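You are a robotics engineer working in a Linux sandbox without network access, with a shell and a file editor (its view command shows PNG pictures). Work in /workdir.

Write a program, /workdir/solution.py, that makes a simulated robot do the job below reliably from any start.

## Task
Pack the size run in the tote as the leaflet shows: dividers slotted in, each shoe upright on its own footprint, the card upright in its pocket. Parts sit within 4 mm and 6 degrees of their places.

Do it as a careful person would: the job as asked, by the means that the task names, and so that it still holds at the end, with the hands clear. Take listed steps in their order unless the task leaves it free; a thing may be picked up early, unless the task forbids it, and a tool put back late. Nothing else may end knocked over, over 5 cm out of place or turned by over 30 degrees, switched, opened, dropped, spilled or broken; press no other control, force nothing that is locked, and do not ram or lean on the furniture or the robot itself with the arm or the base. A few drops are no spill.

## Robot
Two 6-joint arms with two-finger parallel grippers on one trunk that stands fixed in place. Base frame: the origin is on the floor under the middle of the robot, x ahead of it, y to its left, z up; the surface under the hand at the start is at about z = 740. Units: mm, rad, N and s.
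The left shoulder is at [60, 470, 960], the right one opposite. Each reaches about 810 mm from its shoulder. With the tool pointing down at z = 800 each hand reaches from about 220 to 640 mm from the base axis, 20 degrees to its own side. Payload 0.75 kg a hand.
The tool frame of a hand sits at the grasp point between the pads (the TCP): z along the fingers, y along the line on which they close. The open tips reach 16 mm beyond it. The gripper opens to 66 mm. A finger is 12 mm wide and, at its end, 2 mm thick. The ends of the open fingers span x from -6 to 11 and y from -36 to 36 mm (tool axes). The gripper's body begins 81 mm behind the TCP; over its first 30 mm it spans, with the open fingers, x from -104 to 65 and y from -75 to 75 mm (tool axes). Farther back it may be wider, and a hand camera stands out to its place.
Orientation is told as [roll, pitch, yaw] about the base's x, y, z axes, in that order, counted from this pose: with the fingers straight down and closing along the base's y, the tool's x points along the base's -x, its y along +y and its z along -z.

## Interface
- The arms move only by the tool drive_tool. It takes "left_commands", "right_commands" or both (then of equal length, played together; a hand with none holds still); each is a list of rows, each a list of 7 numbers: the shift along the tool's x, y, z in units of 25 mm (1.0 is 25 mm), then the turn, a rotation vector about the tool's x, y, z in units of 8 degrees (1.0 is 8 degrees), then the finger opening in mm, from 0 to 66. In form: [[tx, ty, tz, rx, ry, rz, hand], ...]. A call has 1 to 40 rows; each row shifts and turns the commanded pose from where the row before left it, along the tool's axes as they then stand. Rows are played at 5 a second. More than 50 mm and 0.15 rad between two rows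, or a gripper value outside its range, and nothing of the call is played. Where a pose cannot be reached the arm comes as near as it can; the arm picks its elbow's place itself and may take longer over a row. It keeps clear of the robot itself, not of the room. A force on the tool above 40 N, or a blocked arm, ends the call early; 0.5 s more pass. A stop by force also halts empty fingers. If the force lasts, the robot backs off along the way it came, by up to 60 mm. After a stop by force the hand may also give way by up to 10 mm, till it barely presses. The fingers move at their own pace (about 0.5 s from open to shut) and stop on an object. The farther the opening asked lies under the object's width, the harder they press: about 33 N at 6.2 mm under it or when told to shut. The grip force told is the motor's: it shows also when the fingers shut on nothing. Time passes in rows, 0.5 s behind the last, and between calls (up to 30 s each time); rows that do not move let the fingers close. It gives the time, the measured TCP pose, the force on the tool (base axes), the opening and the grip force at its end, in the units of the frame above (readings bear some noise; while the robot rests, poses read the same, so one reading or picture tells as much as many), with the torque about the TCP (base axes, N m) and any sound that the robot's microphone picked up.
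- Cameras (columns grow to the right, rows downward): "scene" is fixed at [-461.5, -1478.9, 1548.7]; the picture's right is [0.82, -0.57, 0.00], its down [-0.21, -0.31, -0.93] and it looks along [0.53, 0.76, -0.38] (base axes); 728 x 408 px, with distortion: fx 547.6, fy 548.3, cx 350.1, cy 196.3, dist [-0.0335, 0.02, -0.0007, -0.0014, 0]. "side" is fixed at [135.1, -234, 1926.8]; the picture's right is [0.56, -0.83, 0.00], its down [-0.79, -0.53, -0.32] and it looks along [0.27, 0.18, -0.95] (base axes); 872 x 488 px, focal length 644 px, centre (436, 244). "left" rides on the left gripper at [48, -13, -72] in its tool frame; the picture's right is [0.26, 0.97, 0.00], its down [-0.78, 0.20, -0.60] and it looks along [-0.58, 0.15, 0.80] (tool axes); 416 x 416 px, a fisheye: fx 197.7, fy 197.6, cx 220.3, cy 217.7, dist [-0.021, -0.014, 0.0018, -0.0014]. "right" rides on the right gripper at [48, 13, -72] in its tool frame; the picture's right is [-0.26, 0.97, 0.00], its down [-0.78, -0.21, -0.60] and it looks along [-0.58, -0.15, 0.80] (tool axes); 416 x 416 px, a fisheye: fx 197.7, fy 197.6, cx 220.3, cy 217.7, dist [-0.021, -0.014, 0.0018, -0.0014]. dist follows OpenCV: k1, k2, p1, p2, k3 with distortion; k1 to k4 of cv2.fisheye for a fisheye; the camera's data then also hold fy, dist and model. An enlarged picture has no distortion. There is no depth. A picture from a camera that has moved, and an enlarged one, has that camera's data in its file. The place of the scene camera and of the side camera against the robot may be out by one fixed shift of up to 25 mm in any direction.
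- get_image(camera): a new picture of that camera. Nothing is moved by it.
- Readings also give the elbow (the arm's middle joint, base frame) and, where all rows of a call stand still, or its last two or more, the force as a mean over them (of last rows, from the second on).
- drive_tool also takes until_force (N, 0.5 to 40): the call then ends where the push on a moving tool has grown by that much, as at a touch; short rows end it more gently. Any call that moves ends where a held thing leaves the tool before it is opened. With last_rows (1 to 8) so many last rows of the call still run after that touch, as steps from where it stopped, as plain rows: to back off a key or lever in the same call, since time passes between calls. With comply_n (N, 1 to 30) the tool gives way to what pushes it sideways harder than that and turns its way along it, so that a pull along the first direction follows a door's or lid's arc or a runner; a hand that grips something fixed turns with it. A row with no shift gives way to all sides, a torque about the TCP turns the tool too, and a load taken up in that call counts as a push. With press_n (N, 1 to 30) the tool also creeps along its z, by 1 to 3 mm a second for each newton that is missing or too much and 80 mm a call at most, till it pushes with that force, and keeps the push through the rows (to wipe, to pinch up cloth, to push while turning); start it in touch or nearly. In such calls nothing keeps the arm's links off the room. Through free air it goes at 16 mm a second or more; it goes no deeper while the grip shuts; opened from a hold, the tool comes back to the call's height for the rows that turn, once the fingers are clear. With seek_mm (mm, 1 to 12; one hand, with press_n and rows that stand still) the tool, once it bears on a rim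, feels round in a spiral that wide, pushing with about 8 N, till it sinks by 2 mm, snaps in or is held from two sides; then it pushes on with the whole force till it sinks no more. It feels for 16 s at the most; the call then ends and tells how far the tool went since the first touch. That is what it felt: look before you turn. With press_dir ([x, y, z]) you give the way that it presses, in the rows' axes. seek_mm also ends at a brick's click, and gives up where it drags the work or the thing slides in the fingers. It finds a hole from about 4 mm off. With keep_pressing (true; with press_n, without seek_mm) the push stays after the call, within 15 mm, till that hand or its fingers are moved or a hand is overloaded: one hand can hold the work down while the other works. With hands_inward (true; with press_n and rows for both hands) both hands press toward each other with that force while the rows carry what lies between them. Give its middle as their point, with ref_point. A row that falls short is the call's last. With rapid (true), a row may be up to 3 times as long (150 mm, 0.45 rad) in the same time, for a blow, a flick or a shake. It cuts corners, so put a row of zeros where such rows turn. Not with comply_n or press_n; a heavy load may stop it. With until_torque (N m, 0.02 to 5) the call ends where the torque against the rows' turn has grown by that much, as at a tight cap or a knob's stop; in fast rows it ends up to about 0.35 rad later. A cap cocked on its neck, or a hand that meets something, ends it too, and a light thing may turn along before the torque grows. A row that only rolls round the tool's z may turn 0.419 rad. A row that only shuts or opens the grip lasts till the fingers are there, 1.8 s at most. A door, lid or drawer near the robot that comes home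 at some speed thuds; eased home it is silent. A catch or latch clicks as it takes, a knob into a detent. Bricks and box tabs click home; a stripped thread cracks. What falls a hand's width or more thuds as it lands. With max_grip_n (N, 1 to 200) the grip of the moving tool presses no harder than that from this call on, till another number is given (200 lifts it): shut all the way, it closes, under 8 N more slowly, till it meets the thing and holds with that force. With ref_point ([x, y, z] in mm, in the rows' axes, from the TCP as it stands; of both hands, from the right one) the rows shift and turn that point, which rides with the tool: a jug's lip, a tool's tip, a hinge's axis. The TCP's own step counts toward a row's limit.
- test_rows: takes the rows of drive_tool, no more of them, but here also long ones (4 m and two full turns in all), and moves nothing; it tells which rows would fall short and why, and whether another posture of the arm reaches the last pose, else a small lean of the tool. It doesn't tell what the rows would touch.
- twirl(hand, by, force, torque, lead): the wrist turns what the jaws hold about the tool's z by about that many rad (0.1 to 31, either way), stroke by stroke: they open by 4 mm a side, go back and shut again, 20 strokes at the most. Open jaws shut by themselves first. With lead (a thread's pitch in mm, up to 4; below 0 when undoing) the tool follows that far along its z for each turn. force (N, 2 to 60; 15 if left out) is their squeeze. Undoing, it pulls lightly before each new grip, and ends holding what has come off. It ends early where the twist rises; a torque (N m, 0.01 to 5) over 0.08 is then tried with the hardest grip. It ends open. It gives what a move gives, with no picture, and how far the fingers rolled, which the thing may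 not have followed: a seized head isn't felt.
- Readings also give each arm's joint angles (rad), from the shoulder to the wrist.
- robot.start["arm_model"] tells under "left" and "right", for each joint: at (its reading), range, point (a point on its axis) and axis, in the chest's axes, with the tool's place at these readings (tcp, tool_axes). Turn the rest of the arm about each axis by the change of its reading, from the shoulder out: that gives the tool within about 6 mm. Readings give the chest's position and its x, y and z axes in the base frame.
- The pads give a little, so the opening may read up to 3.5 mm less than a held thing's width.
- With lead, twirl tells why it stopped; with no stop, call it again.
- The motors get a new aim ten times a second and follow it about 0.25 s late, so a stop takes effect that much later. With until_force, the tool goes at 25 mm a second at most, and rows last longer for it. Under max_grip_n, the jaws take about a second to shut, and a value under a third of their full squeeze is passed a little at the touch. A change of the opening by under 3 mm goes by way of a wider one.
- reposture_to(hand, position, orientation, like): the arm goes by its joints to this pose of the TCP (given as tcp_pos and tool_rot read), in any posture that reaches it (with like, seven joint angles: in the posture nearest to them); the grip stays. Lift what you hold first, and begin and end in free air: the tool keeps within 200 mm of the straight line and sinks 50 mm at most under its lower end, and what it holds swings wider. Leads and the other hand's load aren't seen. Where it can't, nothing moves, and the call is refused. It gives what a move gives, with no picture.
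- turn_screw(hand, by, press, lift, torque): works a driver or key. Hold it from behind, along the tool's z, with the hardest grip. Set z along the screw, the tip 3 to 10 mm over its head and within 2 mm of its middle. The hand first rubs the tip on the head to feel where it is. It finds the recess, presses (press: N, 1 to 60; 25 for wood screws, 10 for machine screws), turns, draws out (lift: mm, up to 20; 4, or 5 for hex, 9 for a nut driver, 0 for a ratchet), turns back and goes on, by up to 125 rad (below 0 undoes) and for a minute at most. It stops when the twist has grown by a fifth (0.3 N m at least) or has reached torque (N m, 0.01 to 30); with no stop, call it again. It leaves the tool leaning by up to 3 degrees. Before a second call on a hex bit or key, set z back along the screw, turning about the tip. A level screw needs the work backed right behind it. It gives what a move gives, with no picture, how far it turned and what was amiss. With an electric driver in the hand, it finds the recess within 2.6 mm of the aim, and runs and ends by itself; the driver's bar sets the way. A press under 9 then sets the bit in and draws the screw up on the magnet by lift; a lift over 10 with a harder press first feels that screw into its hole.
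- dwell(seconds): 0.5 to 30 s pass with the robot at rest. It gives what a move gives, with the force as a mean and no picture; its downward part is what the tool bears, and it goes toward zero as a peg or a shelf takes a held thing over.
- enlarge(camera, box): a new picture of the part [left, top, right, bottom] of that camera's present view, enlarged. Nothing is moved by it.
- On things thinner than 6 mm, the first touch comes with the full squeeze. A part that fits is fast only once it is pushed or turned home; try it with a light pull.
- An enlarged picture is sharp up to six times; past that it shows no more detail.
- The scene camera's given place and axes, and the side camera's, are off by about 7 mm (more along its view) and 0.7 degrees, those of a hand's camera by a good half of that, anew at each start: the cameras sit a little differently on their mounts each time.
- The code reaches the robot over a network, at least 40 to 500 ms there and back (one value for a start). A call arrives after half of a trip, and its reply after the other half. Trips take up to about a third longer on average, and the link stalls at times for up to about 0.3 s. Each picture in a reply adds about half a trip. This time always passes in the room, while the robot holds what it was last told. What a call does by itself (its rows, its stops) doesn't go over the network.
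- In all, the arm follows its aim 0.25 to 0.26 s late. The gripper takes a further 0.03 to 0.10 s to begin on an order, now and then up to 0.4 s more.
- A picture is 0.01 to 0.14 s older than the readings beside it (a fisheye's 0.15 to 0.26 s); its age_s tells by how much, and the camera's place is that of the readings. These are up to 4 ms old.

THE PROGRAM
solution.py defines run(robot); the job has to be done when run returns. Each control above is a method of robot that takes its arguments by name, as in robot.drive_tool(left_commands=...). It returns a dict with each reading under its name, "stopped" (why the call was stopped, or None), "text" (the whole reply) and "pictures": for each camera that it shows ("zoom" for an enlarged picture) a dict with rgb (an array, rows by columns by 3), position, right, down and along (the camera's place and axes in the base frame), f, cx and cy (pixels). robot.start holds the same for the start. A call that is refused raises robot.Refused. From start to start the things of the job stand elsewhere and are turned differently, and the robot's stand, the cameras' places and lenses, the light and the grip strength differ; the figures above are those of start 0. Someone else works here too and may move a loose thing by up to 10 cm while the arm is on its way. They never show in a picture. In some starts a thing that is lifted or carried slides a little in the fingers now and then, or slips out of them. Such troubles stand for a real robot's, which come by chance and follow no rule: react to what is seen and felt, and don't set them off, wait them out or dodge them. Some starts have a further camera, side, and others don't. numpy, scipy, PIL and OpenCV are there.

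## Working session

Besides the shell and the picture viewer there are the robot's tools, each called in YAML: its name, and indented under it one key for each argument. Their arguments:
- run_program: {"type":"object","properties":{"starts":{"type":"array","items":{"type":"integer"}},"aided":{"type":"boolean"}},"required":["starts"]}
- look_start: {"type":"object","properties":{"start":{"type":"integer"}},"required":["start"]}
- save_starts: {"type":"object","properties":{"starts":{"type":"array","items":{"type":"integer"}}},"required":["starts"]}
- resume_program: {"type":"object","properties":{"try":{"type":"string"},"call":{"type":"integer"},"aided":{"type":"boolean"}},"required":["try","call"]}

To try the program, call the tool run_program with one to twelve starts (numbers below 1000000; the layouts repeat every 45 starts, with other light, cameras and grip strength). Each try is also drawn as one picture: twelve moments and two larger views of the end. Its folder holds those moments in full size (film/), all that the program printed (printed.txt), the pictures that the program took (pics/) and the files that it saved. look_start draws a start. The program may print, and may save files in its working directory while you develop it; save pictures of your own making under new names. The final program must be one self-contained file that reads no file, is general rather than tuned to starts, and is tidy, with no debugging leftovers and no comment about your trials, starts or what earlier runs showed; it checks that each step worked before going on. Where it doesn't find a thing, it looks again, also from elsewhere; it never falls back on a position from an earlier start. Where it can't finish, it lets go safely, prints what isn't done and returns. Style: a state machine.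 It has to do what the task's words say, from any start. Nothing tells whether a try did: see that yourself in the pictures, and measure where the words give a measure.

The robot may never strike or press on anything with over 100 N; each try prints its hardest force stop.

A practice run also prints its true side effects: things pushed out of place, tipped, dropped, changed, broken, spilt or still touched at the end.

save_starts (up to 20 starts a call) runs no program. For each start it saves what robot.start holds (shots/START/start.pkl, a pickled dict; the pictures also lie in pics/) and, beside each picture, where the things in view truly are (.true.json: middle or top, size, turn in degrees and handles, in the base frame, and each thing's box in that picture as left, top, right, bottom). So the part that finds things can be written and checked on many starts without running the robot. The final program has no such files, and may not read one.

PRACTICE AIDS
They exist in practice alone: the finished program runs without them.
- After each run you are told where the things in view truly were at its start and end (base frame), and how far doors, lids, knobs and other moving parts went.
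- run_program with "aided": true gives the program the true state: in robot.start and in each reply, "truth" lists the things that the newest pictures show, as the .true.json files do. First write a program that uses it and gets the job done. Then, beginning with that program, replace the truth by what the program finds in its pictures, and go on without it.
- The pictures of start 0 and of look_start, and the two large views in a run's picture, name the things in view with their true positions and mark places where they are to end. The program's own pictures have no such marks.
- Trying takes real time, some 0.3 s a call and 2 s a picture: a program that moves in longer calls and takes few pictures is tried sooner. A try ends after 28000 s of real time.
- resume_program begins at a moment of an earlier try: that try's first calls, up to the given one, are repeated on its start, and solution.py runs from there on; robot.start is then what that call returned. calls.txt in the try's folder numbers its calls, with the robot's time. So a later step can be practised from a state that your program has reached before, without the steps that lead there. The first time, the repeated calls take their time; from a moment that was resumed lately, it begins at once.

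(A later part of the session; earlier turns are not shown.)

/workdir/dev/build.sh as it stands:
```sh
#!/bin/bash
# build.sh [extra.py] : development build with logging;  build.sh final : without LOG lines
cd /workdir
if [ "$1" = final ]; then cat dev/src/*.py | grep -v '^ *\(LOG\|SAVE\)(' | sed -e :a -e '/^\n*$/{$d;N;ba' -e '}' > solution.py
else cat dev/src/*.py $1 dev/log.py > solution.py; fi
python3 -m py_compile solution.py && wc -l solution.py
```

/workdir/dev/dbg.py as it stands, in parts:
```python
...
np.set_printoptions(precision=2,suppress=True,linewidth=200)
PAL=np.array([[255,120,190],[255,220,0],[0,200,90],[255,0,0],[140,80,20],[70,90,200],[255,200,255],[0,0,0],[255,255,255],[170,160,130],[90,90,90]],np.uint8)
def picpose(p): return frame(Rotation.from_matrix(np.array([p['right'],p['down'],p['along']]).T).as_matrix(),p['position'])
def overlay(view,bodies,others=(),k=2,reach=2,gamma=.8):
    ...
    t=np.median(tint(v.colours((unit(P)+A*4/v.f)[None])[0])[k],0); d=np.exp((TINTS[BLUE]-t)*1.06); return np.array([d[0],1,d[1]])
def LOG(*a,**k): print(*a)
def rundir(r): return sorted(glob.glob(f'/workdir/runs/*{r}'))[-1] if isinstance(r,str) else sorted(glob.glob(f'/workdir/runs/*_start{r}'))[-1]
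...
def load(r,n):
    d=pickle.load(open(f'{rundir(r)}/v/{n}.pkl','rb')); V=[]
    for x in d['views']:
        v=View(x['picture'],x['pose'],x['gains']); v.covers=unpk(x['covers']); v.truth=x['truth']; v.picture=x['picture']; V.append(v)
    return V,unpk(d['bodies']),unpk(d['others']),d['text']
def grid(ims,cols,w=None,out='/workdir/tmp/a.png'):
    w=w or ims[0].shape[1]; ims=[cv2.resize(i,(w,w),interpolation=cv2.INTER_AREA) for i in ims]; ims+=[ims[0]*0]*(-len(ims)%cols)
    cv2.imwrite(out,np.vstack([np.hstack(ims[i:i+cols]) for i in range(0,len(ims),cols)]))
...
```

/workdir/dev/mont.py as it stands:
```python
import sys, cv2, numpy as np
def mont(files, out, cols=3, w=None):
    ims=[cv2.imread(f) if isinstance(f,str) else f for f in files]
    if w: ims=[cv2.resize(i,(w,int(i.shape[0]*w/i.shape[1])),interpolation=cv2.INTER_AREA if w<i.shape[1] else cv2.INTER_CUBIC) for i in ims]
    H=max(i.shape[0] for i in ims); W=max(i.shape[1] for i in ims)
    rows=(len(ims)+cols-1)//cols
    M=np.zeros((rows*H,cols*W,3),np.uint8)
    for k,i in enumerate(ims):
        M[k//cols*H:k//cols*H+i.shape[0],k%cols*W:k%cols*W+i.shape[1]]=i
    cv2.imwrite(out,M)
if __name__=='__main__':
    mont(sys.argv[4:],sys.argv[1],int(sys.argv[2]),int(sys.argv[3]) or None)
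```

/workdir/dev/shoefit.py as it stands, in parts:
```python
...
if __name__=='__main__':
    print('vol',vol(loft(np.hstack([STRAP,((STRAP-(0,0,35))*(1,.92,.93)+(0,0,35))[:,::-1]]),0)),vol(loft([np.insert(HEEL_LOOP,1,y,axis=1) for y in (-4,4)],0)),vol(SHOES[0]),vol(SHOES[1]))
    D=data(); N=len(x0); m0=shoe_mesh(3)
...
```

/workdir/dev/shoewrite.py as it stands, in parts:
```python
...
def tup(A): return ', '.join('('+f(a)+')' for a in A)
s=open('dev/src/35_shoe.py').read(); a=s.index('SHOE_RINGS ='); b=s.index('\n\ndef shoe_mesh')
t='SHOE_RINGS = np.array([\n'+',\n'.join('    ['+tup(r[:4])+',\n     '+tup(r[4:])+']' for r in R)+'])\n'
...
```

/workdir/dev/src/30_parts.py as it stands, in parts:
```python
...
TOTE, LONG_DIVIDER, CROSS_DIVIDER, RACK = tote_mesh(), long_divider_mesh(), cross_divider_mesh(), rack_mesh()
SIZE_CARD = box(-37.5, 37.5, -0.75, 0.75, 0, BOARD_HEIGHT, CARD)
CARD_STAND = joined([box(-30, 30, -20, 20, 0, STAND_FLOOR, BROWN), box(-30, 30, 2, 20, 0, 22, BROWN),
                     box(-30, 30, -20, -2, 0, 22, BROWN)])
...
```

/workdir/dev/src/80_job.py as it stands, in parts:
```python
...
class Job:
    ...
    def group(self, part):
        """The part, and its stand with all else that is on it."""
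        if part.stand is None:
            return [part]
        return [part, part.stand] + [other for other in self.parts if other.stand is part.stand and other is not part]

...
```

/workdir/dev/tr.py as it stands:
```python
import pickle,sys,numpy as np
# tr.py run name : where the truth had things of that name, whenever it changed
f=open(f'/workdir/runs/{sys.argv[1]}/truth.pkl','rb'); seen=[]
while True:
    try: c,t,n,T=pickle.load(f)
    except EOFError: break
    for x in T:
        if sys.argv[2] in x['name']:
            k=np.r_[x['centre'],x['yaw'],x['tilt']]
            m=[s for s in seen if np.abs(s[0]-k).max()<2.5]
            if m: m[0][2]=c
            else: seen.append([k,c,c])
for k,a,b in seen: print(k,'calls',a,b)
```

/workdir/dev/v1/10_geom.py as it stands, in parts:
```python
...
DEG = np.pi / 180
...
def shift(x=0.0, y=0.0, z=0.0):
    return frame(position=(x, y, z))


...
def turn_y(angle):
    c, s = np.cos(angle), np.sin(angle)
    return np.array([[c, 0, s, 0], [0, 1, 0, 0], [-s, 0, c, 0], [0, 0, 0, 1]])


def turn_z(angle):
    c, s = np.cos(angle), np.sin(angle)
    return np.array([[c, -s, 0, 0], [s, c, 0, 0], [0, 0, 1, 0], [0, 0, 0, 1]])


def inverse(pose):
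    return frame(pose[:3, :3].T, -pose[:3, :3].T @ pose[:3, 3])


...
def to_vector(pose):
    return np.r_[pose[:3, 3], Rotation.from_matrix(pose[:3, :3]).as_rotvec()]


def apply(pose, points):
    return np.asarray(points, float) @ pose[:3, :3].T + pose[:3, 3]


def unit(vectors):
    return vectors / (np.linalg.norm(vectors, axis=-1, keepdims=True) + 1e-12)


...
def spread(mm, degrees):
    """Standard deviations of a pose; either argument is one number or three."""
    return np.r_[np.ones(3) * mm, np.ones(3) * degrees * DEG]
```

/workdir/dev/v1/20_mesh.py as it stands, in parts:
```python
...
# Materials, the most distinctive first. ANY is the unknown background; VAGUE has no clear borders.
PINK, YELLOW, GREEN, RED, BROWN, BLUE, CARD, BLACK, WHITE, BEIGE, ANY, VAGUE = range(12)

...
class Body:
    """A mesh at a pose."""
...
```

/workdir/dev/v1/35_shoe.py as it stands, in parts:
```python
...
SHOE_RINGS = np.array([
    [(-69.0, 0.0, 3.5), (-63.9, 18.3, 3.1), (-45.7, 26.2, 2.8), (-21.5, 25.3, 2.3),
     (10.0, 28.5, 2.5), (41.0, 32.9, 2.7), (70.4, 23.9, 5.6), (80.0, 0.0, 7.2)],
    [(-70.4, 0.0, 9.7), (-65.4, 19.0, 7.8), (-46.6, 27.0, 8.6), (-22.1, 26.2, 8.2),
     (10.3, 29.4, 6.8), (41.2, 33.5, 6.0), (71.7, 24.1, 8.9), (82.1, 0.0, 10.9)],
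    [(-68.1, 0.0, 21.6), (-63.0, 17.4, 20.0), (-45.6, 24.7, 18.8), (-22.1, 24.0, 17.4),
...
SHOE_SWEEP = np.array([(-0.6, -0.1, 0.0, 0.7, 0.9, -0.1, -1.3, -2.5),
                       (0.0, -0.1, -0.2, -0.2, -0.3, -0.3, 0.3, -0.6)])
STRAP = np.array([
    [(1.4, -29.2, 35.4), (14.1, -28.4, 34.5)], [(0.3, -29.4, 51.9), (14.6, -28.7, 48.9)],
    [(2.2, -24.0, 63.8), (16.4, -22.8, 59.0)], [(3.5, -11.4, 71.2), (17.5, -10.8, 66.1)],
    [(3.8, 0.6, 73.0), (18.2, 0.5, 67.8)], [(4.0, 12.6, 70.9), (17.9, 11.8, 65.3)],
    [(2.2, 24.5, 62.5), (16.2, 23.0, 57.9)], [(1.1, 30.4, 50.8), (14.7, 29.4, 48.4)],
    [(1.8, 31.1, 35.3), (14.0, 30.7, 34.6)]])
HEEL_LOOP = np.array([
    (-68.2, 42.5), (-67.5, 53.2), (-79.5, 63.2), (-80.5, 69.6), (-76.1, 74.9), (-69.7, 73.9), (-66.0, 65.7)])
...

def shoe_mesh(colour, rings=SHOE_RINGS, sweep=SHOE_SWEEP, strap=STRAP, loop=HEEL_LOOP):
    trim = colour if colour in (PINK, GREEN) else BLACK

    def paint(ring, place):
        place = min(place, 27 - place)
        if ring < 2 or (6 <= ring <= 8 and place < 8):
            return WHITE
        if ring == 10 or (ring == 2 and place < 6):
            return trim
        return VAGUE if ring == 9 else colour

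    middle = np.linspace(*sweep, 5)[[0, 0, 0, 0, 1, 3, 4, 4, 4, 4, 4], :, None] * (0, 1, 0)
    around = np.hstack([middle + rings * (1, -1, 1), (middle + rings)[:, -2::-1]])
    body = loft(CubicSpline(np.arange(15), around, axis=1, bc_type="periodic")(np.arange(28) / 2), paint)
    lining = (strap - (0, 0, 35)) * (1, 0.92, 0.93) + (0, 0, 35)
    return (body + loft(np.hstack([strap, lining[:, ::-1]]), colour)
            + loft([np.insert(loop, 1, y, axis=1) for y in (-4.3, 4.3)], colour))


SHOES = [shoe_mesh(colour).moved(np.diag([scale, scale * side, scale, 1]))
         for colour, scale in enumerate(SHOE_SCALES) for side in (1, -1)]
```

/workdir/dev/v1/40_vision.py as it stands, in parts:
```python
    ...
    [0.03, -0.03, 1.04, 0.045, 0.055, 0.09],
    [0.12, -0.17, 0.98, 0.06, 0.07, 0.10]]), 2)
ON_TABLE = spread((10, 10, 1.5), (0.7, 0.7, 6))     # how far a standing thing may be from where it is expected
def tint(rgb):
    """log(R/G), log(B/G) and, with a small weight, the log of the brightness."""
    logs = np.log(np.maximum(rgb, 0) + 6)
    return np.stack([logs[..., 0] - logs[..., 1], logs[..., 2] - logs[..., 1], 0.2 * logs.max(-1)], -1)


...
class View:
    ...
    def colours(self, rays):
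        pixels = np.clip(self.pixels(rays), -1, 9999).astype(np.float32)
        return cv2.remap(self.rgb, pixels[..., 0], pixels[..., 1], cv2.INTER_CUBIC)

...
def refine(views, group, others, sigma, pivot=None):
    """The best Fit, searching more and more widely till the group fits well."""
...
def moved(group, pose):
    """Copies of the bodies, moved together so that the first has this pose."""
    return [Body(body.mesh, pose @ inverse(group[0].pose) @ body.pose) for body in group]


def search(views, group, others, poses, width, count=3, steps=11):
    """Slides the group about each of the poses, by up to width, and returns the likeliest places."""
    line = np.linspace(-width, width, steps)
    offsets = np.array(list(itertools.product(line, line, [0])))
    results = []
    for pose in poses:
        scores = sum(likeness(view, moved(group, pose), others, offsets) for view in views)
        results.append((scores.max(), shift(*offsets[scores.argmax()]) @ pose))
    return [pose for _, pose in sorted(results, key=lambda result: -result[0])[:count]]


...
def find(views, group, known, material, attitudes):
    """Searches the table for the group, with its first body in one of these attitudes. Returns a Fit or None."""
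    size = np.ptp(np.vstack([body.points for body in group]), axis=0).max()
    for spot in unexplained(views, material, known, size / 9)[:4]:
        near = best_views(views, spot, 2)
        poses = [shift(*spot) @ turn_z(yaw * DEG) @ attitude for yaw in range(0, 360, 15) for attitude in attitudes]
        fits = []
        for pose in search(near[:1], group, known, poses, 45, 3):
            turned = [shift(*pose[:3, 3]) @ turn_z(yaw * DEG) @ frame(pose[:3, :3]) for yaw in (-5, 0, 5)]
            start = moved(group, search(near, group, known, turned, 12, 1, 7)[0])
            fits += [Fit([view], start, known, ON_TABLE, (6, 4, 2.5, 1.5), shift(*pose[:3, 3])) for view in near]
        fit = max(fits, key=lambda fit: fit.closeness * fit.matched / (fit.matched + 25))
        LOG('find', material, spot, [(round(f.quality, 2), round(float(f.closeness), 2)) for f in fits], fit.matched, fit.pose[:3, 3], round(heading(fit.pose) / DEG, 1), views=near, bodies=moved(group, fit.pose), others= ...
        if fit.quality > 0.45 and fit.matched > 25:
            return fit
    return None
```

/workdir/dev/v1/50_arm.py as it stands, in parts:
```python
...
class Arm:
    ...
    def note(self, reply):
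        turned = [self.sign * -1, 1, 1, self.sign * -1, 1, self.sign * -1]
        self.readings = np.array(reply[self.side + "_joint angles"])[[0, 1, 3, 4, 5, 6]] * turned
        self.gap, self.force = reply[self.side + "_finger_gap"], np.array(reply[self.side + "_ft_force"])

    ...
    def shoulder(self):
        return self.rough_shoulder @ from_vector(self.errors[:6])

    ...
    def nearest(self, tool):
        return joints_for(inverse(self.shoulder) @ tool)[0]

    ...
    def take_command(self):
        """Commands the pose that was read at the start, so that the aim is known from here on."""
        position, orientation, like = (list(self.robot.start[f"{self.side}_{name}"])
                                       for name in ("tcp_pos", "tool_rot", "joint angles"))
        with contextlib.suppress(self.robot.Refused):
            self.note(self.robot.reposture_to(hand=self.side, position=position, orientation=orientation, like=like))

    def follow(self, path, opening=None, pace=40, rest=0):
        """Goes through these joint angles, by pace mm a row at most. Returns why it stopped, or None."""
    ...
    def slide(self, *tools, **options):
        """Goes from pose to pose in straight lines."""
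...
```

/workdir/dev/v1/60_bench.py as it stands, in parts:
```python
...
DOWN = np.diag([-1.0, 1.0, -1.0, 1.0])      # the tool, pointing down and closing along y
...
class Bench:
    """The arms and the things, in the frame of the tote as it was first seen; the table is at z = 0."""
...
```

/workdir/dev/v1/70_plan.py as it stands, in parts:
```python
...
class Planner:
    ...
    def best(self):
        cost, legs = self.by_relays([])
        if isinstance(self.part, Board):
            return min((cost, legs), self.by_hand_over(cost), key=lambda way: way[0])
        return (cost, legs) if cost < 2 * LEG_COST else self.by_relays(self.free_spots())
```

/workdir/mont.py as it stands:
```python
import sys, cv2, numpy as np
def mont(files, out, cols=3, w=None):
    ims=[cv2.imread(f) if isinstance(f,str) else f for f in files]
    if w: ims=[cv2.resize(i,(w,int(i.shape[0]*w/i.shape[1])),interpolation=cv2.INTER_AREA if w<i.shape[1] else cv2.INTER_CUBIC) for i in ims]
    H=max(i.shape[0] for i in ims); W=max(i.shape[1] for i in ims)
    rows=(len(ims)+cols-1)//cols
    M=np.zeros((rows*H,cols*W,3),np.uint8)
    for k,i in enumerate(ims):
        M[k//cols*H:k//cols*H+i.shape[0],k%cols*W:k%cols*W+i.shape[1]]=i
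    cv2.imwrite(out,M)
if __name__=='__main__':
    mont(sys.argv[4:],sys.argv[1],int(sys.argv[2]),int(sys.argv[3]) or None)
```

View /workdir/tmp/a.png

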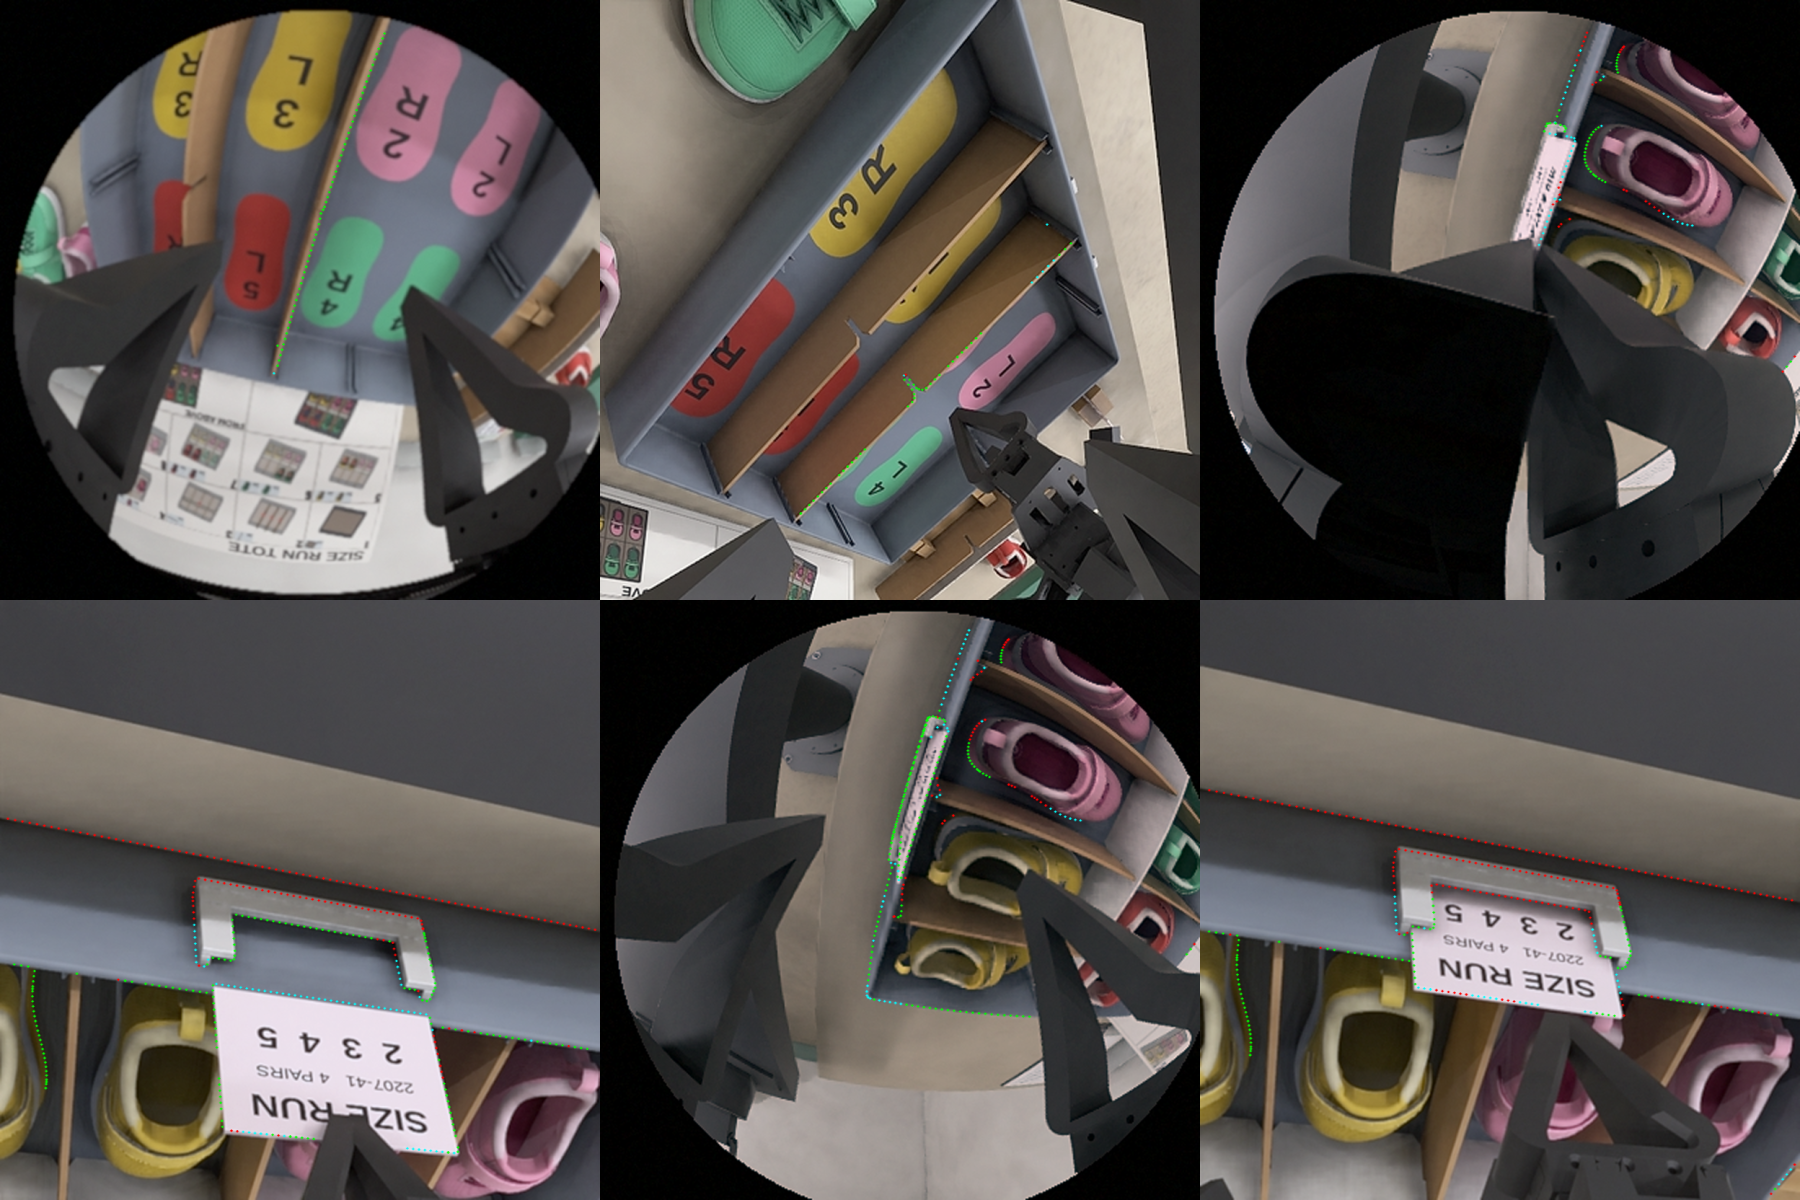

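```bash
cd /workdir
python3 - <<'E'
p='dev/src/40_vision.py'; s=open(p).read()
s=s.replace('''    return [pose for _, pose in sorted(results, key=lambda result: -result[0])[:count]]
''','''    best = []
    for _, pose in sorted(results, key=lambda result: -result[0]):
        if len(best) < count and all(np.linalg.norm(to_vector(inverse(pose) @ other)[3:]) > apart for other in best):
            best.append(pose)
    return best
''').replace('def search(views, group, others, poses, width, count=3, steps=11):\n    """Slides the group about each of the poses, by up to width, and returns the likeliest places."""',
 'def search(views, group, others, poses, width, count, steps, apart=0.0):\n    """Slides the group about each of the poses, by up to width; returns the likeliest poses, this angle apart."""')
s=s.replace("for pose in search(near[:1], group, known, poses, 45, 3):","for pose in search(near, group, known, poses, 49, 4, 15, 40 * DEG):")
s=s.replace("for yaw in (-5, 0, 5)]","for yaw in (-10, -5, 0, 5, 10)]")
s=s.replace("fit.quality > 0.45 and fit.matched > 25","fit.quality > 0.45 and fit.matched > 15")
open(p,'w').write(s)
E
cat > dev/t15.py <<'E'
from dbg import *
import re
def LOG(*a,**k):
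    if a[0]=='find': print('   ',a[1],[f[0] for f in a[3]],a[4],a[5],a[6])
for r in sys.argv[1:]:
    txt=open(rundir(r)+'/log.txt').read(); n=re.search(r'survey \[v(\d+)',txt).group(1)
    V,_,_,_=load(r,n); known=[Body(TOTE,np.eye(4))]; print(r); t=time.time()
    for st,ms in ((RACK,[LONG_DIVIDER]*3+[CROSS_DIVIDER]),(CARD_STAND,[SIZE_CARD])):
        g=[Body(st,np.eye(4))]+[Body(m,shift(0,36*(i-(len(ms)-1)/2),6)) for i,m in enumerate(ms)]
        f=find(V,g,known,BROWN,[np.eye(4)]); known+=moved(g,f.pose) if f else []; 
    for i in range(8):
        f=find(V,[Body(SHOES[i],np.eye(4))],known,i//2,[np.eye(4)]); known+=[Body(SHOES[i],f.pose)] if f else []
    print(len(known),time.time()-t)
E
sed -i 's/^def LOG(\*a,\*\*k): print(\*a)/def LOG(*a,**k):\n    if a[0]=="find": print("   ",a[1],[f[0] for f in a[3]],*a[4:])\n    else: print(*a)/' dev/dbg.py
(python3 dev/t15.py 019_start0 019_start3 > tmp/o1.txt & python3 dev/t15.py 019_start6 016_start11 > tmp/o2.txt; wait); cat tmp/o1.txt tmp/o2.txt
```

```text
019_start0
    4 [0.68, 0.7, 0.22, 0.17, 0.07, 0.09, 0.07, 0.08] 190 [ 59.74 266.72  -2.14] -0.7
    4 [0.73, 0.75, 0.73, 0.75, 0.2, 0.22, 0.2, 0.22] 46 [-186.84  268.43   -0.83] -101.1
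    0 [0.87, 0.88, 0.3, 0.29, 0.25, 0.24, 0.2, 0.14] 85 [ -63.34 -450.4     0.98] 54.4
    0 [0.96, 0.78, 0.27, 0.46, 0.53, 0.78, 0.4, 0.3] 72 [ 146.63 -227.61   -0.56] -6.8
    1 [0.72, 0.78, 0.19, 0.16, 0.2, 0.11, 0.14, 0.17] 89 [-96.61 501.61  -3.77] 105.1
    1 [0.72, 0.78, 0.24, 0.14, 0.24, 0.19, 0.14, 0.16] 86 [ 114.4  -421.29   -0.81] -4.3
    2 [0.93, 0.9, 0.3, 0.33, 0.19, 0.08, 0.11, 0.1] 101 [  21.15 -325.43   -0.15] 174.2
    2 [0.81, 0.79, 0.13, 0.45, 0.21, 0.78, 0.12, 0.43] 70 [ -76.9  -226.61   -0.98] 4.4
    3 [0.91, 0.72, 0.18, 0.26, 0.16, 0.17, 0.15, 0.17] 97 [ 86.68 474.76  -1.41] -107.5
    3 [0.85, 0.78, 0.14, 0.28, 0.14, 0.09, 0.14, 0.27] 88 [ 105.22 -529.34   -1.22] -8.2
16 42.79869031906128
019_start3
    4 [0.61, 0.58, 0.41, 0.4, 0.08, 0.08, 0.09, 0.08] 174 [ 73.86 269.26   0.71] 1.5
    4 [0.68, 0.9, 0.68, 0.9, 0.16, 0.29, 0.16, 0.29] 38 [-150.85  278.18    0.2 ] 76.1
    0 [0.92, 0.92, 0.19, 0.35, 0.16, 0.14, 0.17, 0.15] 93 [-123.83 -334.8    -0.7 ] -9.2
    0 [0.31, 0.52, 0.94, 0.94, 0.25, 0.52, 0.22, 0.48] 94 [  88.46 -222.03   -1.08] 5.2
    1 [0.6, 0.92, 0.23, 0.16, 0.2, 0.16, 0.07, 0.19] 71 [ 14.31 468.43  -1.18] 93.4
    1 [0.71, 0.77, 0.29, 0.31, 0.11, 0.16, 0.14, 0.09] 81 [ 113.7  -475.34   -0.15] 23.5
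    2 [0.87, 0.82, 0.23, 0.28, 0.1, 0.4, 0.27, 0.1] 60 [  66.79 -319.82    0.78] -175.8
    2 [0.69, 0.83, 0.19, 0.23, 0.63, 0.13, 0.22, 0.12] 57 [-124.53 -235.76   -1.3 ] -1.1
    3 [0.88, 0.77, 0.12, 0.29, 0.11, 0.23, 0.1, 0.17] 37 [165.06 482.4   -0.61] 154.5
    3 [0.91, 0.9, 0.18, 0.28, 0.23, 0.11, 0.12, 0.09] 96 [ -66.42 -535.26    0.73] -43.1
16 17.610589504241943
019_start6
    4 [0.55, 0.95, 0.31, 0.46, 0.11, 0.11, 0.08, 0.07] 154 [ 81.37 300.5   -3.24] 0.7
    4 [0.74, 0.65, 0.74, 0.65, 0.29, 0.55, 0.29, 0.55] 25 [-152.86  271.2    -0.45] 107.6
    0 [0.88, 0.83, 0.19, 0.17, 0.18, 0.15, 0.13, 0.2] 64 [-110.64 -332.72    0.02] 1.2
    0 [0.96, 0.78, 0.18, 0.41, 0.28, 0.29, 0.16, 0.2] 89 [  87.54 -240.95    0.05] 19.6
    1 [0.52, 0.61, 0.16, 0.22, 0.28, 0.17, 0.08, 0.2] 59 [ -35.85 -539.06   -0.27] -154.6
    1 [0.77, 0.65, 0.24, 0.22, 0.74, 0.2, 0.11, 0.21] 57 [-158.96  463.23   -0.78] 76.2
    2 [0.78, 0.75, 0.25, 0.27, 0.07, 0.14, 0.06, 0.23] 93 [ 101.26 -356.18   -0.83] 164.5
    2 [0.77, 0.75, 0.2, 0.32, 0.19, 0.25, 0.14, 0.24] 58 [-105.43 -237.26   -0.56] 7.3
    3 [0.93, 0.93, 0.22, 0.23, 0.23, 0.26, 0.22, 0.18] 115 [ -98.8  -414.9    -1.73] -177.4
    3 [0.88, 0.9, 0.19, 0.27, 0.31, 0.29, 0.21, 0.28] 87 [ 94.21 515.72  -1.63] 103.6
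16 42.695040464401245Traceback (most recent call last):
  File "/workdir/dev/t15.py", line 6, in <module>
    txt=open(rundir(r)+'/log.txt').read(); n=re.search(r'survey \[v(\d+)',txt).group(1)
                                             ^^^^^^^^^^^^^^^^^^^^^^^^^^^^^^^^^^^^^^^
AttributeError: 'NoneType' object has no attribute 'group'
```

```bash
cd /workdir && python3 - <<'E'
p='dev/src/35_shoe.py'; s=open(p).read()
s=s.replace('''def shoe_mesh(colour, rings=SHOE_RINGS, sweep=SHOE_SWEEP, strap=STRAP, loop=HEEL_LOOP):
    trim = colour if colour in (PINK, GREEN) else BLACK
''','''def shoe_mesh(colour):
    trim = colour if colour in (PINK, GREEN) else BLACK
    collar = BEIGE if colour == YELLOW else WHITE
''').replace('''        if ring < 2 or (6 <= ring <= 8 and place < 8):
            return WHITE
''','''        if ring < 2:
            return WHITE
        if 6 <= ring <= 8 and place < 8:
            return collar
''').replace("np.linspace(*sweep, 5)","np.linspace(*SHOE_SWEEP, 5)").replace("middle + rings * (1, -1, 1), (middle + rings)","middle + SHOE_RINGS * (1, -1, 1), (middle + SHOE_RINGS)").replace("(strap - (0, 0, 35))","(STRAP - (0, 0, 35))").replace("np.hstack([strap,","np.hstack([STRAP,").replace("np.insert(loop,","np.insert(HEEL_LOOP,")
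open(p,'w').write(s)
E
cat > dev/t16.py <<'E'
from dbg import *
import re
ims=[]
for r in ('019_start1','019_start2'):
    for l in open(rundir(r)+'/log.txt'):
        if 'yellow' in l and ('refit' in l or 'check ' in l) and '[v' in l:
            n=re.search(r'\[v(\d+)',l).group(1); V,B,O,t=load(r,n); f=refine(V,B[:1],O,spread(3,2)); print(t[:36],round(f.quality,2),f.matched,f.vector/spread(1,1)); ims.append(overlay(V[-1],[Body(B[0].mesh,f.pose)],O))
grid([ims[i] for i in (0,1,3,6,7,9)],3,520)
E
python3 dev/t16.py
```

```text
  refit left yellow shoe 0.73 298 [0 0.86 300 [ 0.12 -0.01 -0.07 -0.02 -0.14 -0.  ]
  refit right yellow shoe 0.68 226 [ 0.81 211 [ 0.04 -0.35 -0.09 -0.54 -0.06  0.31]
  refit left yellow shoe 0.55 77 [-0 0.69 78 [-0.09 -0.12  0.14 -0.2   0.08  0.09]
  check left yellow shoe 0.6 146 [ 0 0.6 144 [-0.03 -0.27  0.07 -0.41 -0.02  0.17]
  refit right yellow shoe 0.62 90 [  0.72 80 [ 0.25  0.09 -0.53  0.24 -0.25 -0.07]
  check right yellow shoe 0.91 229 [ 0.89 221 [ 0.02  0.19 -0.05  0.45 -0.05 -0.24]
  refit left yellow shoe 0.72 331 [  0.8 328 [-0.07 -0.02  0.26 -0.06  0.06  0.02]
  refit right yellow shoe 0.71 220 [ 0.84 207 [ 0.06  0.06 -0.06  0.07  0.   -0.04]
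  refit left yellow shoe 0.63 105 [- 0.75 101 [ 0.22  0.02 -0.34  0.02 -0.12  0.01]
  check left yellow shoe 0.74 205 [- 0.76 204 [ 0.04 -0.1   0.03 -0.23 -0.11 -0.07]
  refit left yellow shoe 0.82 125 [  0.8 117 [ 0.01  0.    0.    0.   -0.02 -0.  ]
  check left yellow shoe 0.78 203 [  0.8 206 [-0.    0.07  0.    0.11 -0.01 -0.06]
  refit right yellow shoe 0.7 94 [-0 0.68 73 [ 0.94 -1.49 -1.88 -2.12 -1.19  1.15]
  check right yellow shoe 0.74 203 [ 0.74 197 [ 0.01  0.07 -0.    0.13 -0.01 -0.07]
```

View /workdir/tmp/a.png

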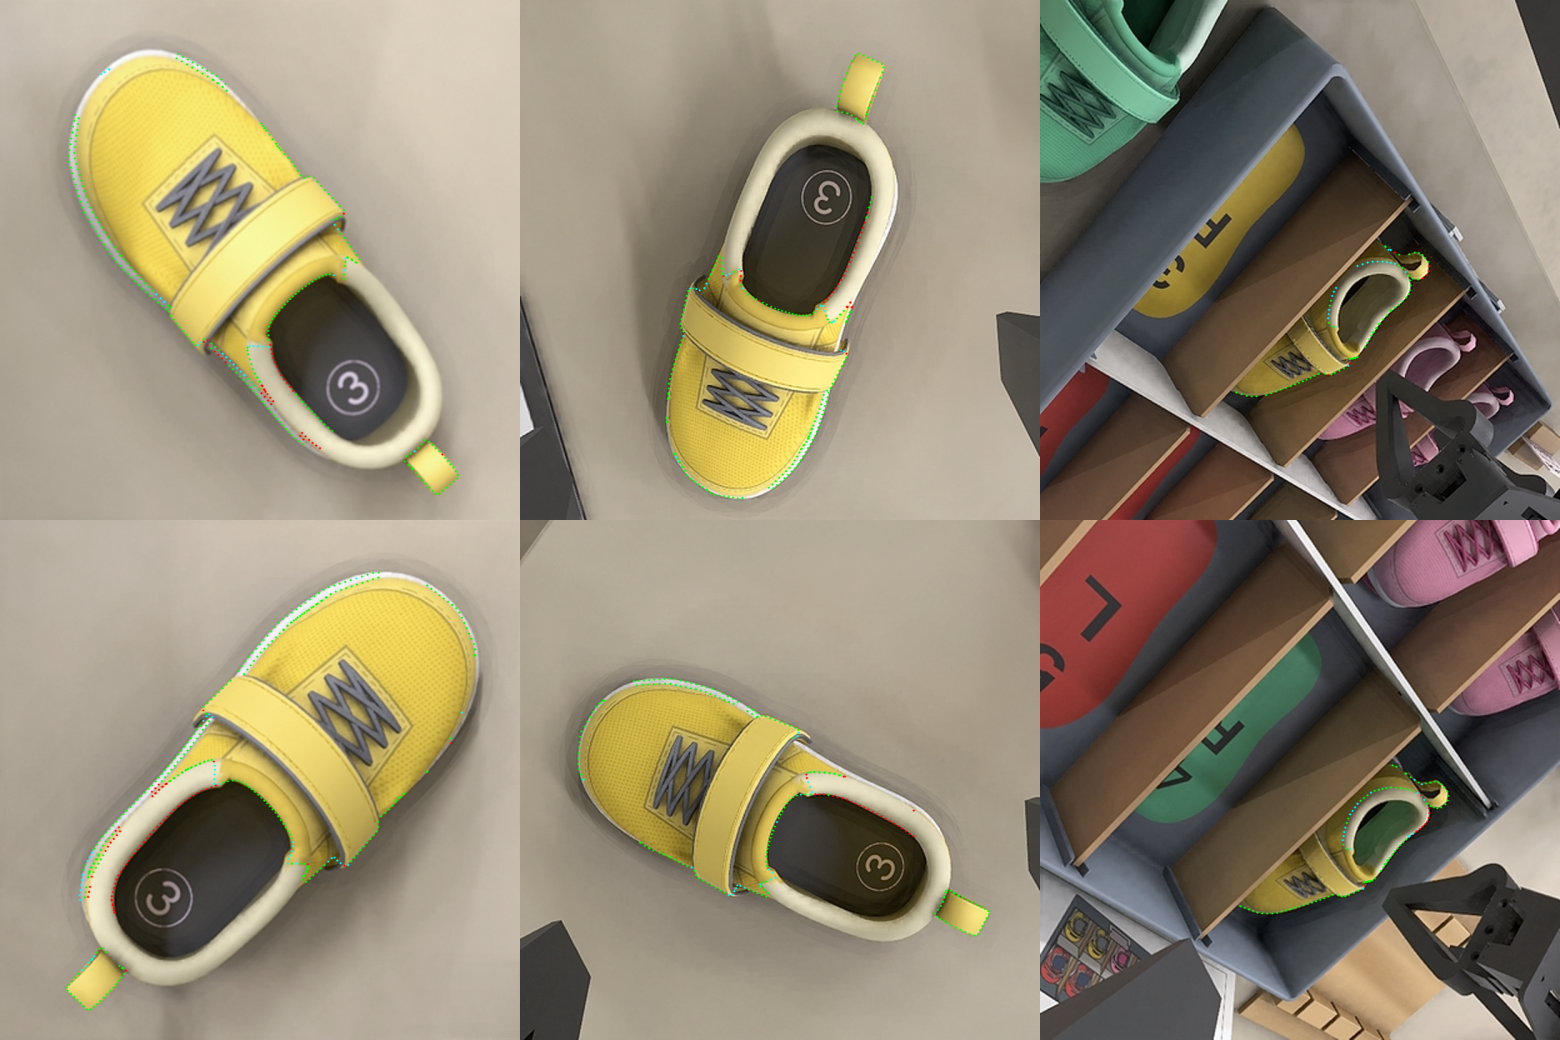

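```bash
cd /workdir && cat > dev/t17.py <<'E'
from dbg import *
import re
for r in ('017_start4','019_start1','019_start2','019_start5'):
    for l in open(rundir(r)+'/log.txt'):
        if 'yellow' in l and ('refit' in l) and '[v' in l:
            n=re.search(r'\[v(\d+)',l).group(1); V,B,O,t=load(r,n); v=V[0]
            P=SHOE_RINGS[8,:4]*0.888; P=np.vstack([P,P*(1,-1,1)]); Q=P*(1,1,1)+unit(P*(1,1,0)-(-30,0,0))*12; 
            f=lambda P: np.median(tint(v.colours(unit(apply(inverse(v.pose)@B[0].pose,P))[None]))[0],0)
            print(r,n,f(P),f(Q))
E
python3 dev/t17.py
```

```text
017_start4 33 [ 0.04 -0.19  1.03] [ 0.08 -0.15  1.01]
017_start4 34 [ 0.08 -0.19  1.08] [ 0.12 -0.13  1.04]
019_start1 33 [ 0.05 -0.18  1.07] [ 0.08 -0.12  1.04]
019_start1 34 [ 0.05 -0.21  1.04] [ 0.09 -0.16  1.01]
019_start1 64 [ 0.05 -0.2   1.05] [ 0.08 -0.12  1.02]
019_start1 67 [ 0.06 -0.2   1.  ] [ 0.09 -0.16  0.96]
019_start2 33 [ 0.05 -0.18  1.06] [ 0.09 -0.12  1.  ]
019_start2 34 [ 0.05 -0.19  1.06] [ 0.08 -0.14  1.01]
019_start2 63 [ 0.05 -0.21  0.99] [ 0.09 -0.14  0.96]
019_start2 66 [ 0.05 -0.19  1.05] [ 0.01 -0.19  0.81]
019_start2 69 [ 0.04 -0.19  1.06] [ 0.08 -0.14  1.01]
019_start5 33 [ 0.03 -0.14  1.07] [ 0.08 -0.14  1.  ]
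019_start5 34 [ 0.05 -0.18  1.05] [ 0.09 -0.14  1.  ]
```

```bash
cd /workdir && sed -i 's/BLACK, WHITE, BEIGE, ANY, VAGUE = range(12)/BLACK, WHITE, CREAM, BEIGE, ANY, VAGUE = range(13)/' dev/src/20_mesh.py && sed -i 's/collar = BEIGE if/collar = CREAM if/' dev/src/35_shoe.py && sed -i 's/    \[0.12, -0.17, 0.98, 0.06, 0.07, 0.10\]\]), 2)/    [0.05, -0.19, 1.07, 0.03, 0.04, 0.06],\n&/' dev/src/40_vision.py && sed -i 's/\[255,255,255\],\[170,160,130\]/[255,255,255],[230,230,180],[170,160,130]/' dev/dbg.py && python3 dev/t16.py
```

```text
  refit left yellow shoe 0.73 298 [0 0.88 361 [ 0.12 -0.   -0.11 -0.05 -0.15 -0.03]
  refit right yellow shoe 0.68 226 [ 0.85 285 [-0.13 -0.27  0.33 -0.49  0.12  0.25]
  refit left yellow shoe 0.55 77 [-0 0.73 107 [-0.23 -0.25  0.41 -0.32  0.18  0.14]
  check left yellow shoe 0.6 146 [ 0 0.6 144 [-0.03 -0.29  0.1  -0.42 -0.03  0.16]
  refit right yellow shoe 0.62 90 [  0.78 111 [-0.01  0.03  0.02  0.05  0.   -0.02]
  check right yellow shoe 0.91 229 [ 0.91 224 [ 0.04  0.16 -0.08  0.38 -0.05 -0.21]
  refit left yellow shoe 0.72 331 [  0.82 370 [-0.07 -0.02  0.28 -0.06  0.05  0.02]
  refit right yellow shoe 0.71 220 [ 0.86 260 [ 0.04  0.15 -0.11  0.29 -0.13 -0.14]
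  refit left yellow shoe 0.63 105 [- 0.79 124 [ 0.12  0.01 -0.13  0.13 -0.03 -0.01]
  check left yellow shoe 0.74 205 [- 0.73 200 [-0.02 -0.02  0.03 -0.06 -0.02 -0.03]
  refit left yellow shoe 0.82 125 [  0.79 116 [-0.    0.    0.02 -0.02 -0.01  0.02]
  check left yellow shoe 0.78 203 [  0.8 204 [ 0.01  0.03 -0.02  0.04 -0.02 -0.01]
  refit right yellow shoe 0.7 94 [-0 0.76 96 [ 0.38 -0.6  -0.69 -0.81 -0.45  0.5 ]
  check right yellow shoe 0.74 203 [ 0.74 198 [ 0.01  0.02 -0.01  0.05 -0.   -0.02]
```

```bash
cd /workdir && cat > dev/x3.py <<'E'


def run(robot):
    import pickle
    bench=Bench(robot); rng=np.random.default_rng(1); D=[]
    for arm in bench.arms: arm.take_command()
    for arm in bench.arms:
        for r,pitch,az in ((590,30,0.5),(540,0,0.2),(400,0,0.3),(660,40,0.4)):
            tool=arm.shoulder@turn_z(-az*arm.sign)@shift(r,0,-20 if pitch else -30)@turn_z(az*arm.sign)@turn_y(-pitch*DEG)@DOWN
            if r>600: tool=shift(z=0)@tool
            arm.follow([arm.nearest(shift(z=50)@tool)],rest=1)
            for k,h in enumerate([45,40,40,32,26,26,20,14,14,8,4,0,0,5,5,0,10,20,20,14,8]):
                goal=shift(*(rng.normal(0,1.5,2) if k%3==2 else (0,0)),h)@tool
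                a0,q0,s0=arm.aim,arm.readings,arm.senses
                arm.slide(goal); q1=arm.readings; f1=arm.force
                if k%2: arm.note(robot.dwell(seconds=0.5))
                D.append(dict(side=arm.side,r=r,k=k,a0=a0,q0=q0,s0=s0,a1=arm.aim,s1=arm.senses,q1=q1,q2=arm.readings,goal=arm.nearest(goal),f1=f1,f2=arm.force))
        arm.follow([np.array([0.3*arm.sign,-0.2,1.9,0,1.4,0])])
    pickle.dump(D,open('ctl.pkl','wb'))
E
dev/build.sh dev/x3.py
```

```text
1581 solution.py
```

run_program:
  starts: [5,11]
  aided: true

```text
start 5: the program ran to its end; ended at 250 s after 260 calls; force stops 0; side effects: none; picture: runs/020_start5/film.png
truly, at the start (base frame, mm): brown divider middle [538.0, 195.0, 776.0], turned -7.0 degrees; brown divider middle [543.0, 231.0, 776.0], turned -7.0 degrees; brown divider middle [548.0, 267.0, 776.0], turned -7.0 degrees; white divider middle [552.0, 302.0, 776.0], turned -7.0 degrees; pink shoe middle [305.0, -421.0, 771.0], turned -147.0 degrees; pink shoe middle [544.0, -290.0, 771.0], turned 95.0 degrees; yellow shoe middle [329.0, 426.0, 773.0], turned -86.0 degrees; yellow shoe middle [561.0, -535.0, 773.0], turned 49.0 degrees; green shoe middle [338.0, -285.0, 775.0], turned -91.0 degrees; green shoe middle [481.0, -408.0, 775.0], turned 83.0 degrees; red shoe middle [354.0, -576.0, 778.0], turned -81.0 degrees; red shoe middle [593.0, 459.0, 777.0], turned -15.0 degrees; size run card middle [320.0, 260.0, 776.0], turned -104.0 degrees; grooved tote middle [441.0, -50.0, 776.0], turned -90.0 degrees; shoe strap middle [337.0, 427.0, 790.0], turned to -0.0 degrees (shut 0.0, open 110.0); shoe strap middle [595.0, 467.0, 796.0], turned to -0.0 degrees (shut 0.0, open 110.0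)
truly, at the end (base frame, mm): brown divider middle [538.0, 195.0, 776.0], turned -7.0 degrees; brown divider middle [543.0, 231.0, 776.0], turned -7.0 degrees; brown divider middle [548.0, 267.0, 776.0], turned -7.0 degrees; white divider middle [552.0, 302.0, 776.0], turned -7.0 degrees; pink shoe middle [305.0, -421.0, 771.0], turned -147.0 degrees; pink shoe middle [544.0, -290.0, 771.0], turned 95.0 degrees; yellow shoe middle [329.0, 426.0, 773.0], turned -86.0 degrees; yellow shoe middle [561.0, -535.0, 773.0], turned 49.0 degrees; green shoe middle [338.0, -285.0, 775.0], turned -91.0 degrees; green shoe middle [481.0, -408.0, 775.0], turned 83.0 degrees; red shoe middle [354.0, -576.0, 778.0], turned -81.0 degrees; red shoe middle [593.0, 459.0, 777.0], turned -15.0 degrees; size run card middle [320.0, 260.0, 776.0], turned -104.0 degrees; shoe strap middle [362.0, -574.0, 796.0], turned to -0.0 degrees (shut 0.0, open 110.0); shoe strap middle [337.0, 427.0, 790.0], turned to -0.0 degrees (shut 0.0, open 110.0); shoe strap middle [309.0, -427.0, 786.0], turned to -0.0 degrees (shut 0.0, open 110.0)
truly, parts that move: shoe strap turns from 0 (shut) to 110 (open) degrees: -0 at the start, -0 to -0 on the way, -0 at the end; shoe strap turns from 0 (shut) to 110 (open) degrees: -0 at the start, -0 to -0 on the way, -0 at the end; shoe strap turns from 0 (shut) to 110 (open) degrees: -0 at the start, -0 to -0 on the way, -0 at the end; shoe strap turns from 0 (shut) to 110 (open) degrees: -0 at the start, -0 to -0 on the way, -0 at the end; shoe strap turns from 0 (shut) to 110 (open) degrees: -0 at the start, -0 to -0 on the way, -0 at the end; shoe strap turns from 0 (shut) to 110 (open) degrees: -0 at the start, -0 to -0 on the way, -0 at the end; shoe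 strap turns from 0 (shut) to 110 (open) degrees: -0 at the start, -0 to -0 on the way, -0 at the end; shoe strap turns from 0 (shut) to 110 (open) degrees: -0 at the start, -0 to -0 on the way, -0 at the end

start 11: the program ran to its end; ended at 310 s after 260 calls; force stops 0; side effects: none; picture: runs/020_start11/film.png
truly, at the start (base frame, mm): brown divider middle [614.0, 173.0, 776.0], turned 1.0 degrees; brown divider middle [614.0, 209.0, 776.0], turned 1.0 degrees; brown divider middle [613.0, 245.0, 776.0], turned 1.0 degrees; white divider middle [612.0, 281.0, 776.0], turned 1.0 degrees; pink shoe middle [452.0, -389.0, 771.0], turned -76.0 degrees; pink shoe middle [657.0, -286.0, 771.0], turned -99.0 degrees; yellow shoe middle [479.0, 443.0, 773.0], turned -1.0 degrees; yellow shoe middle [652.0, -521.0, 773.0], turned 118.0 degrees; green shoe middle [443.0, -289.0, 775.0], turned -93.0 degrees; green shoe middle [635.0, -386.0, 775.0], turned 99.0 degrees; red shoe middle [455.0, -567.0, 778.0], turned 147.0 degrees; red shoe middle [631.0, 474.0, 777.0], turned 114.0 degrees; size run card middle [374.0, 203.0, 776.0], turned -102.0 degrees; card stand middle [372.0, 204.0, 751.0], turned -102.0 degrees; grooved tote middle [541.0, -50.0, 776.0], turned -90.0 degrees; shoe strap middle [451.0, -290.0, 793.0], turned to -0.0 degrees (shut 0.0, open 110.0)
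truly, at the end (base frame, mm): brown divider middle [614.0, 173.0, 776.0], turned 1.0 degrees; brown divider middle [614.0, 209.0, 776.0], turned 1.0 degrees; brown divider middle [613.0, 245.0, 776.0], turned 1.0 degrees; white divider middle [612.0, 281.0, 776.0], turned 1.0 degrees; pink shoe middle [452.0, -389.0, 771.0], turned -76.0 degrees; pink shoe middle [657.0, -286.0, 771.0], turned -99.0 degrees; yellow shoe middle [479.0, 443.0, 773.0], turned -1.0 degrees; yellow shoe middle [652.0, -521.0, 773.0], turned 118.0 degrees; green shoe middle [443.0, -289.0, 775.0], turned -93.0 degrees; green shoe middle [635.0, -386.0, 775.0], turned 99.0 degrees; red shoe middle [455.0, -567.0, 778.0], turned 147.0 degrees; red shoe middle [631.0, 474.0, 777.0], turned 114.0 degrees; size run card middle [374.0, 203.0, 776.0], turned -102.0 degrees; shoe strap middle [450.0, -574.0, 796.0], turned to -0.0 degrees (shut 0.0, open 110.0); shoe strap middle [458.0, -387.0, 786.0], turned to -0.0 degrees (shut 0.0, open 110.0); shoe strap middle [623.0, 471.0, 796.0], turned to -0.0 degrees (shut 0.0, open 110.0)
truly, parts that move: shoe strap turns from 0 (shut) to 110 (open) degrees: -0 at the start, -0 to -0 on the way, -0 at the end; shoe strap turns from 0 (shut) to 110 (open) degrees: -0 at the start, -0 to -0 on the way, -0 at the end; shoe strap turns from 0 (shut) to 110 (open) degrees: -0 at the start, -0 to -0 on the way, -0 at the end; shoe strap turns from 0 (shut) to 110 (open) degrees: -0 at the start, -0 to -0 on the way, -0 at the end; shoe strap turns from 0 (shut) to 110 (open) degrees: -0 at the start, -0 to -0 on the way, -0 at the end; shoe strap turns from 0 (shut) to 110 (open) degrees: -0 at the start, -0 to -0 on the way, -0 at the end; shoe strap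 turns from 0 (shut) to 110 (open) degrees: -0 at the start, -0 to -0 on the way, -0 at the end; shoe strap turns from 0 (shut) to 110 (open) degrees: -0 at the start, -0 to -0 on the way, -0 at the end
```

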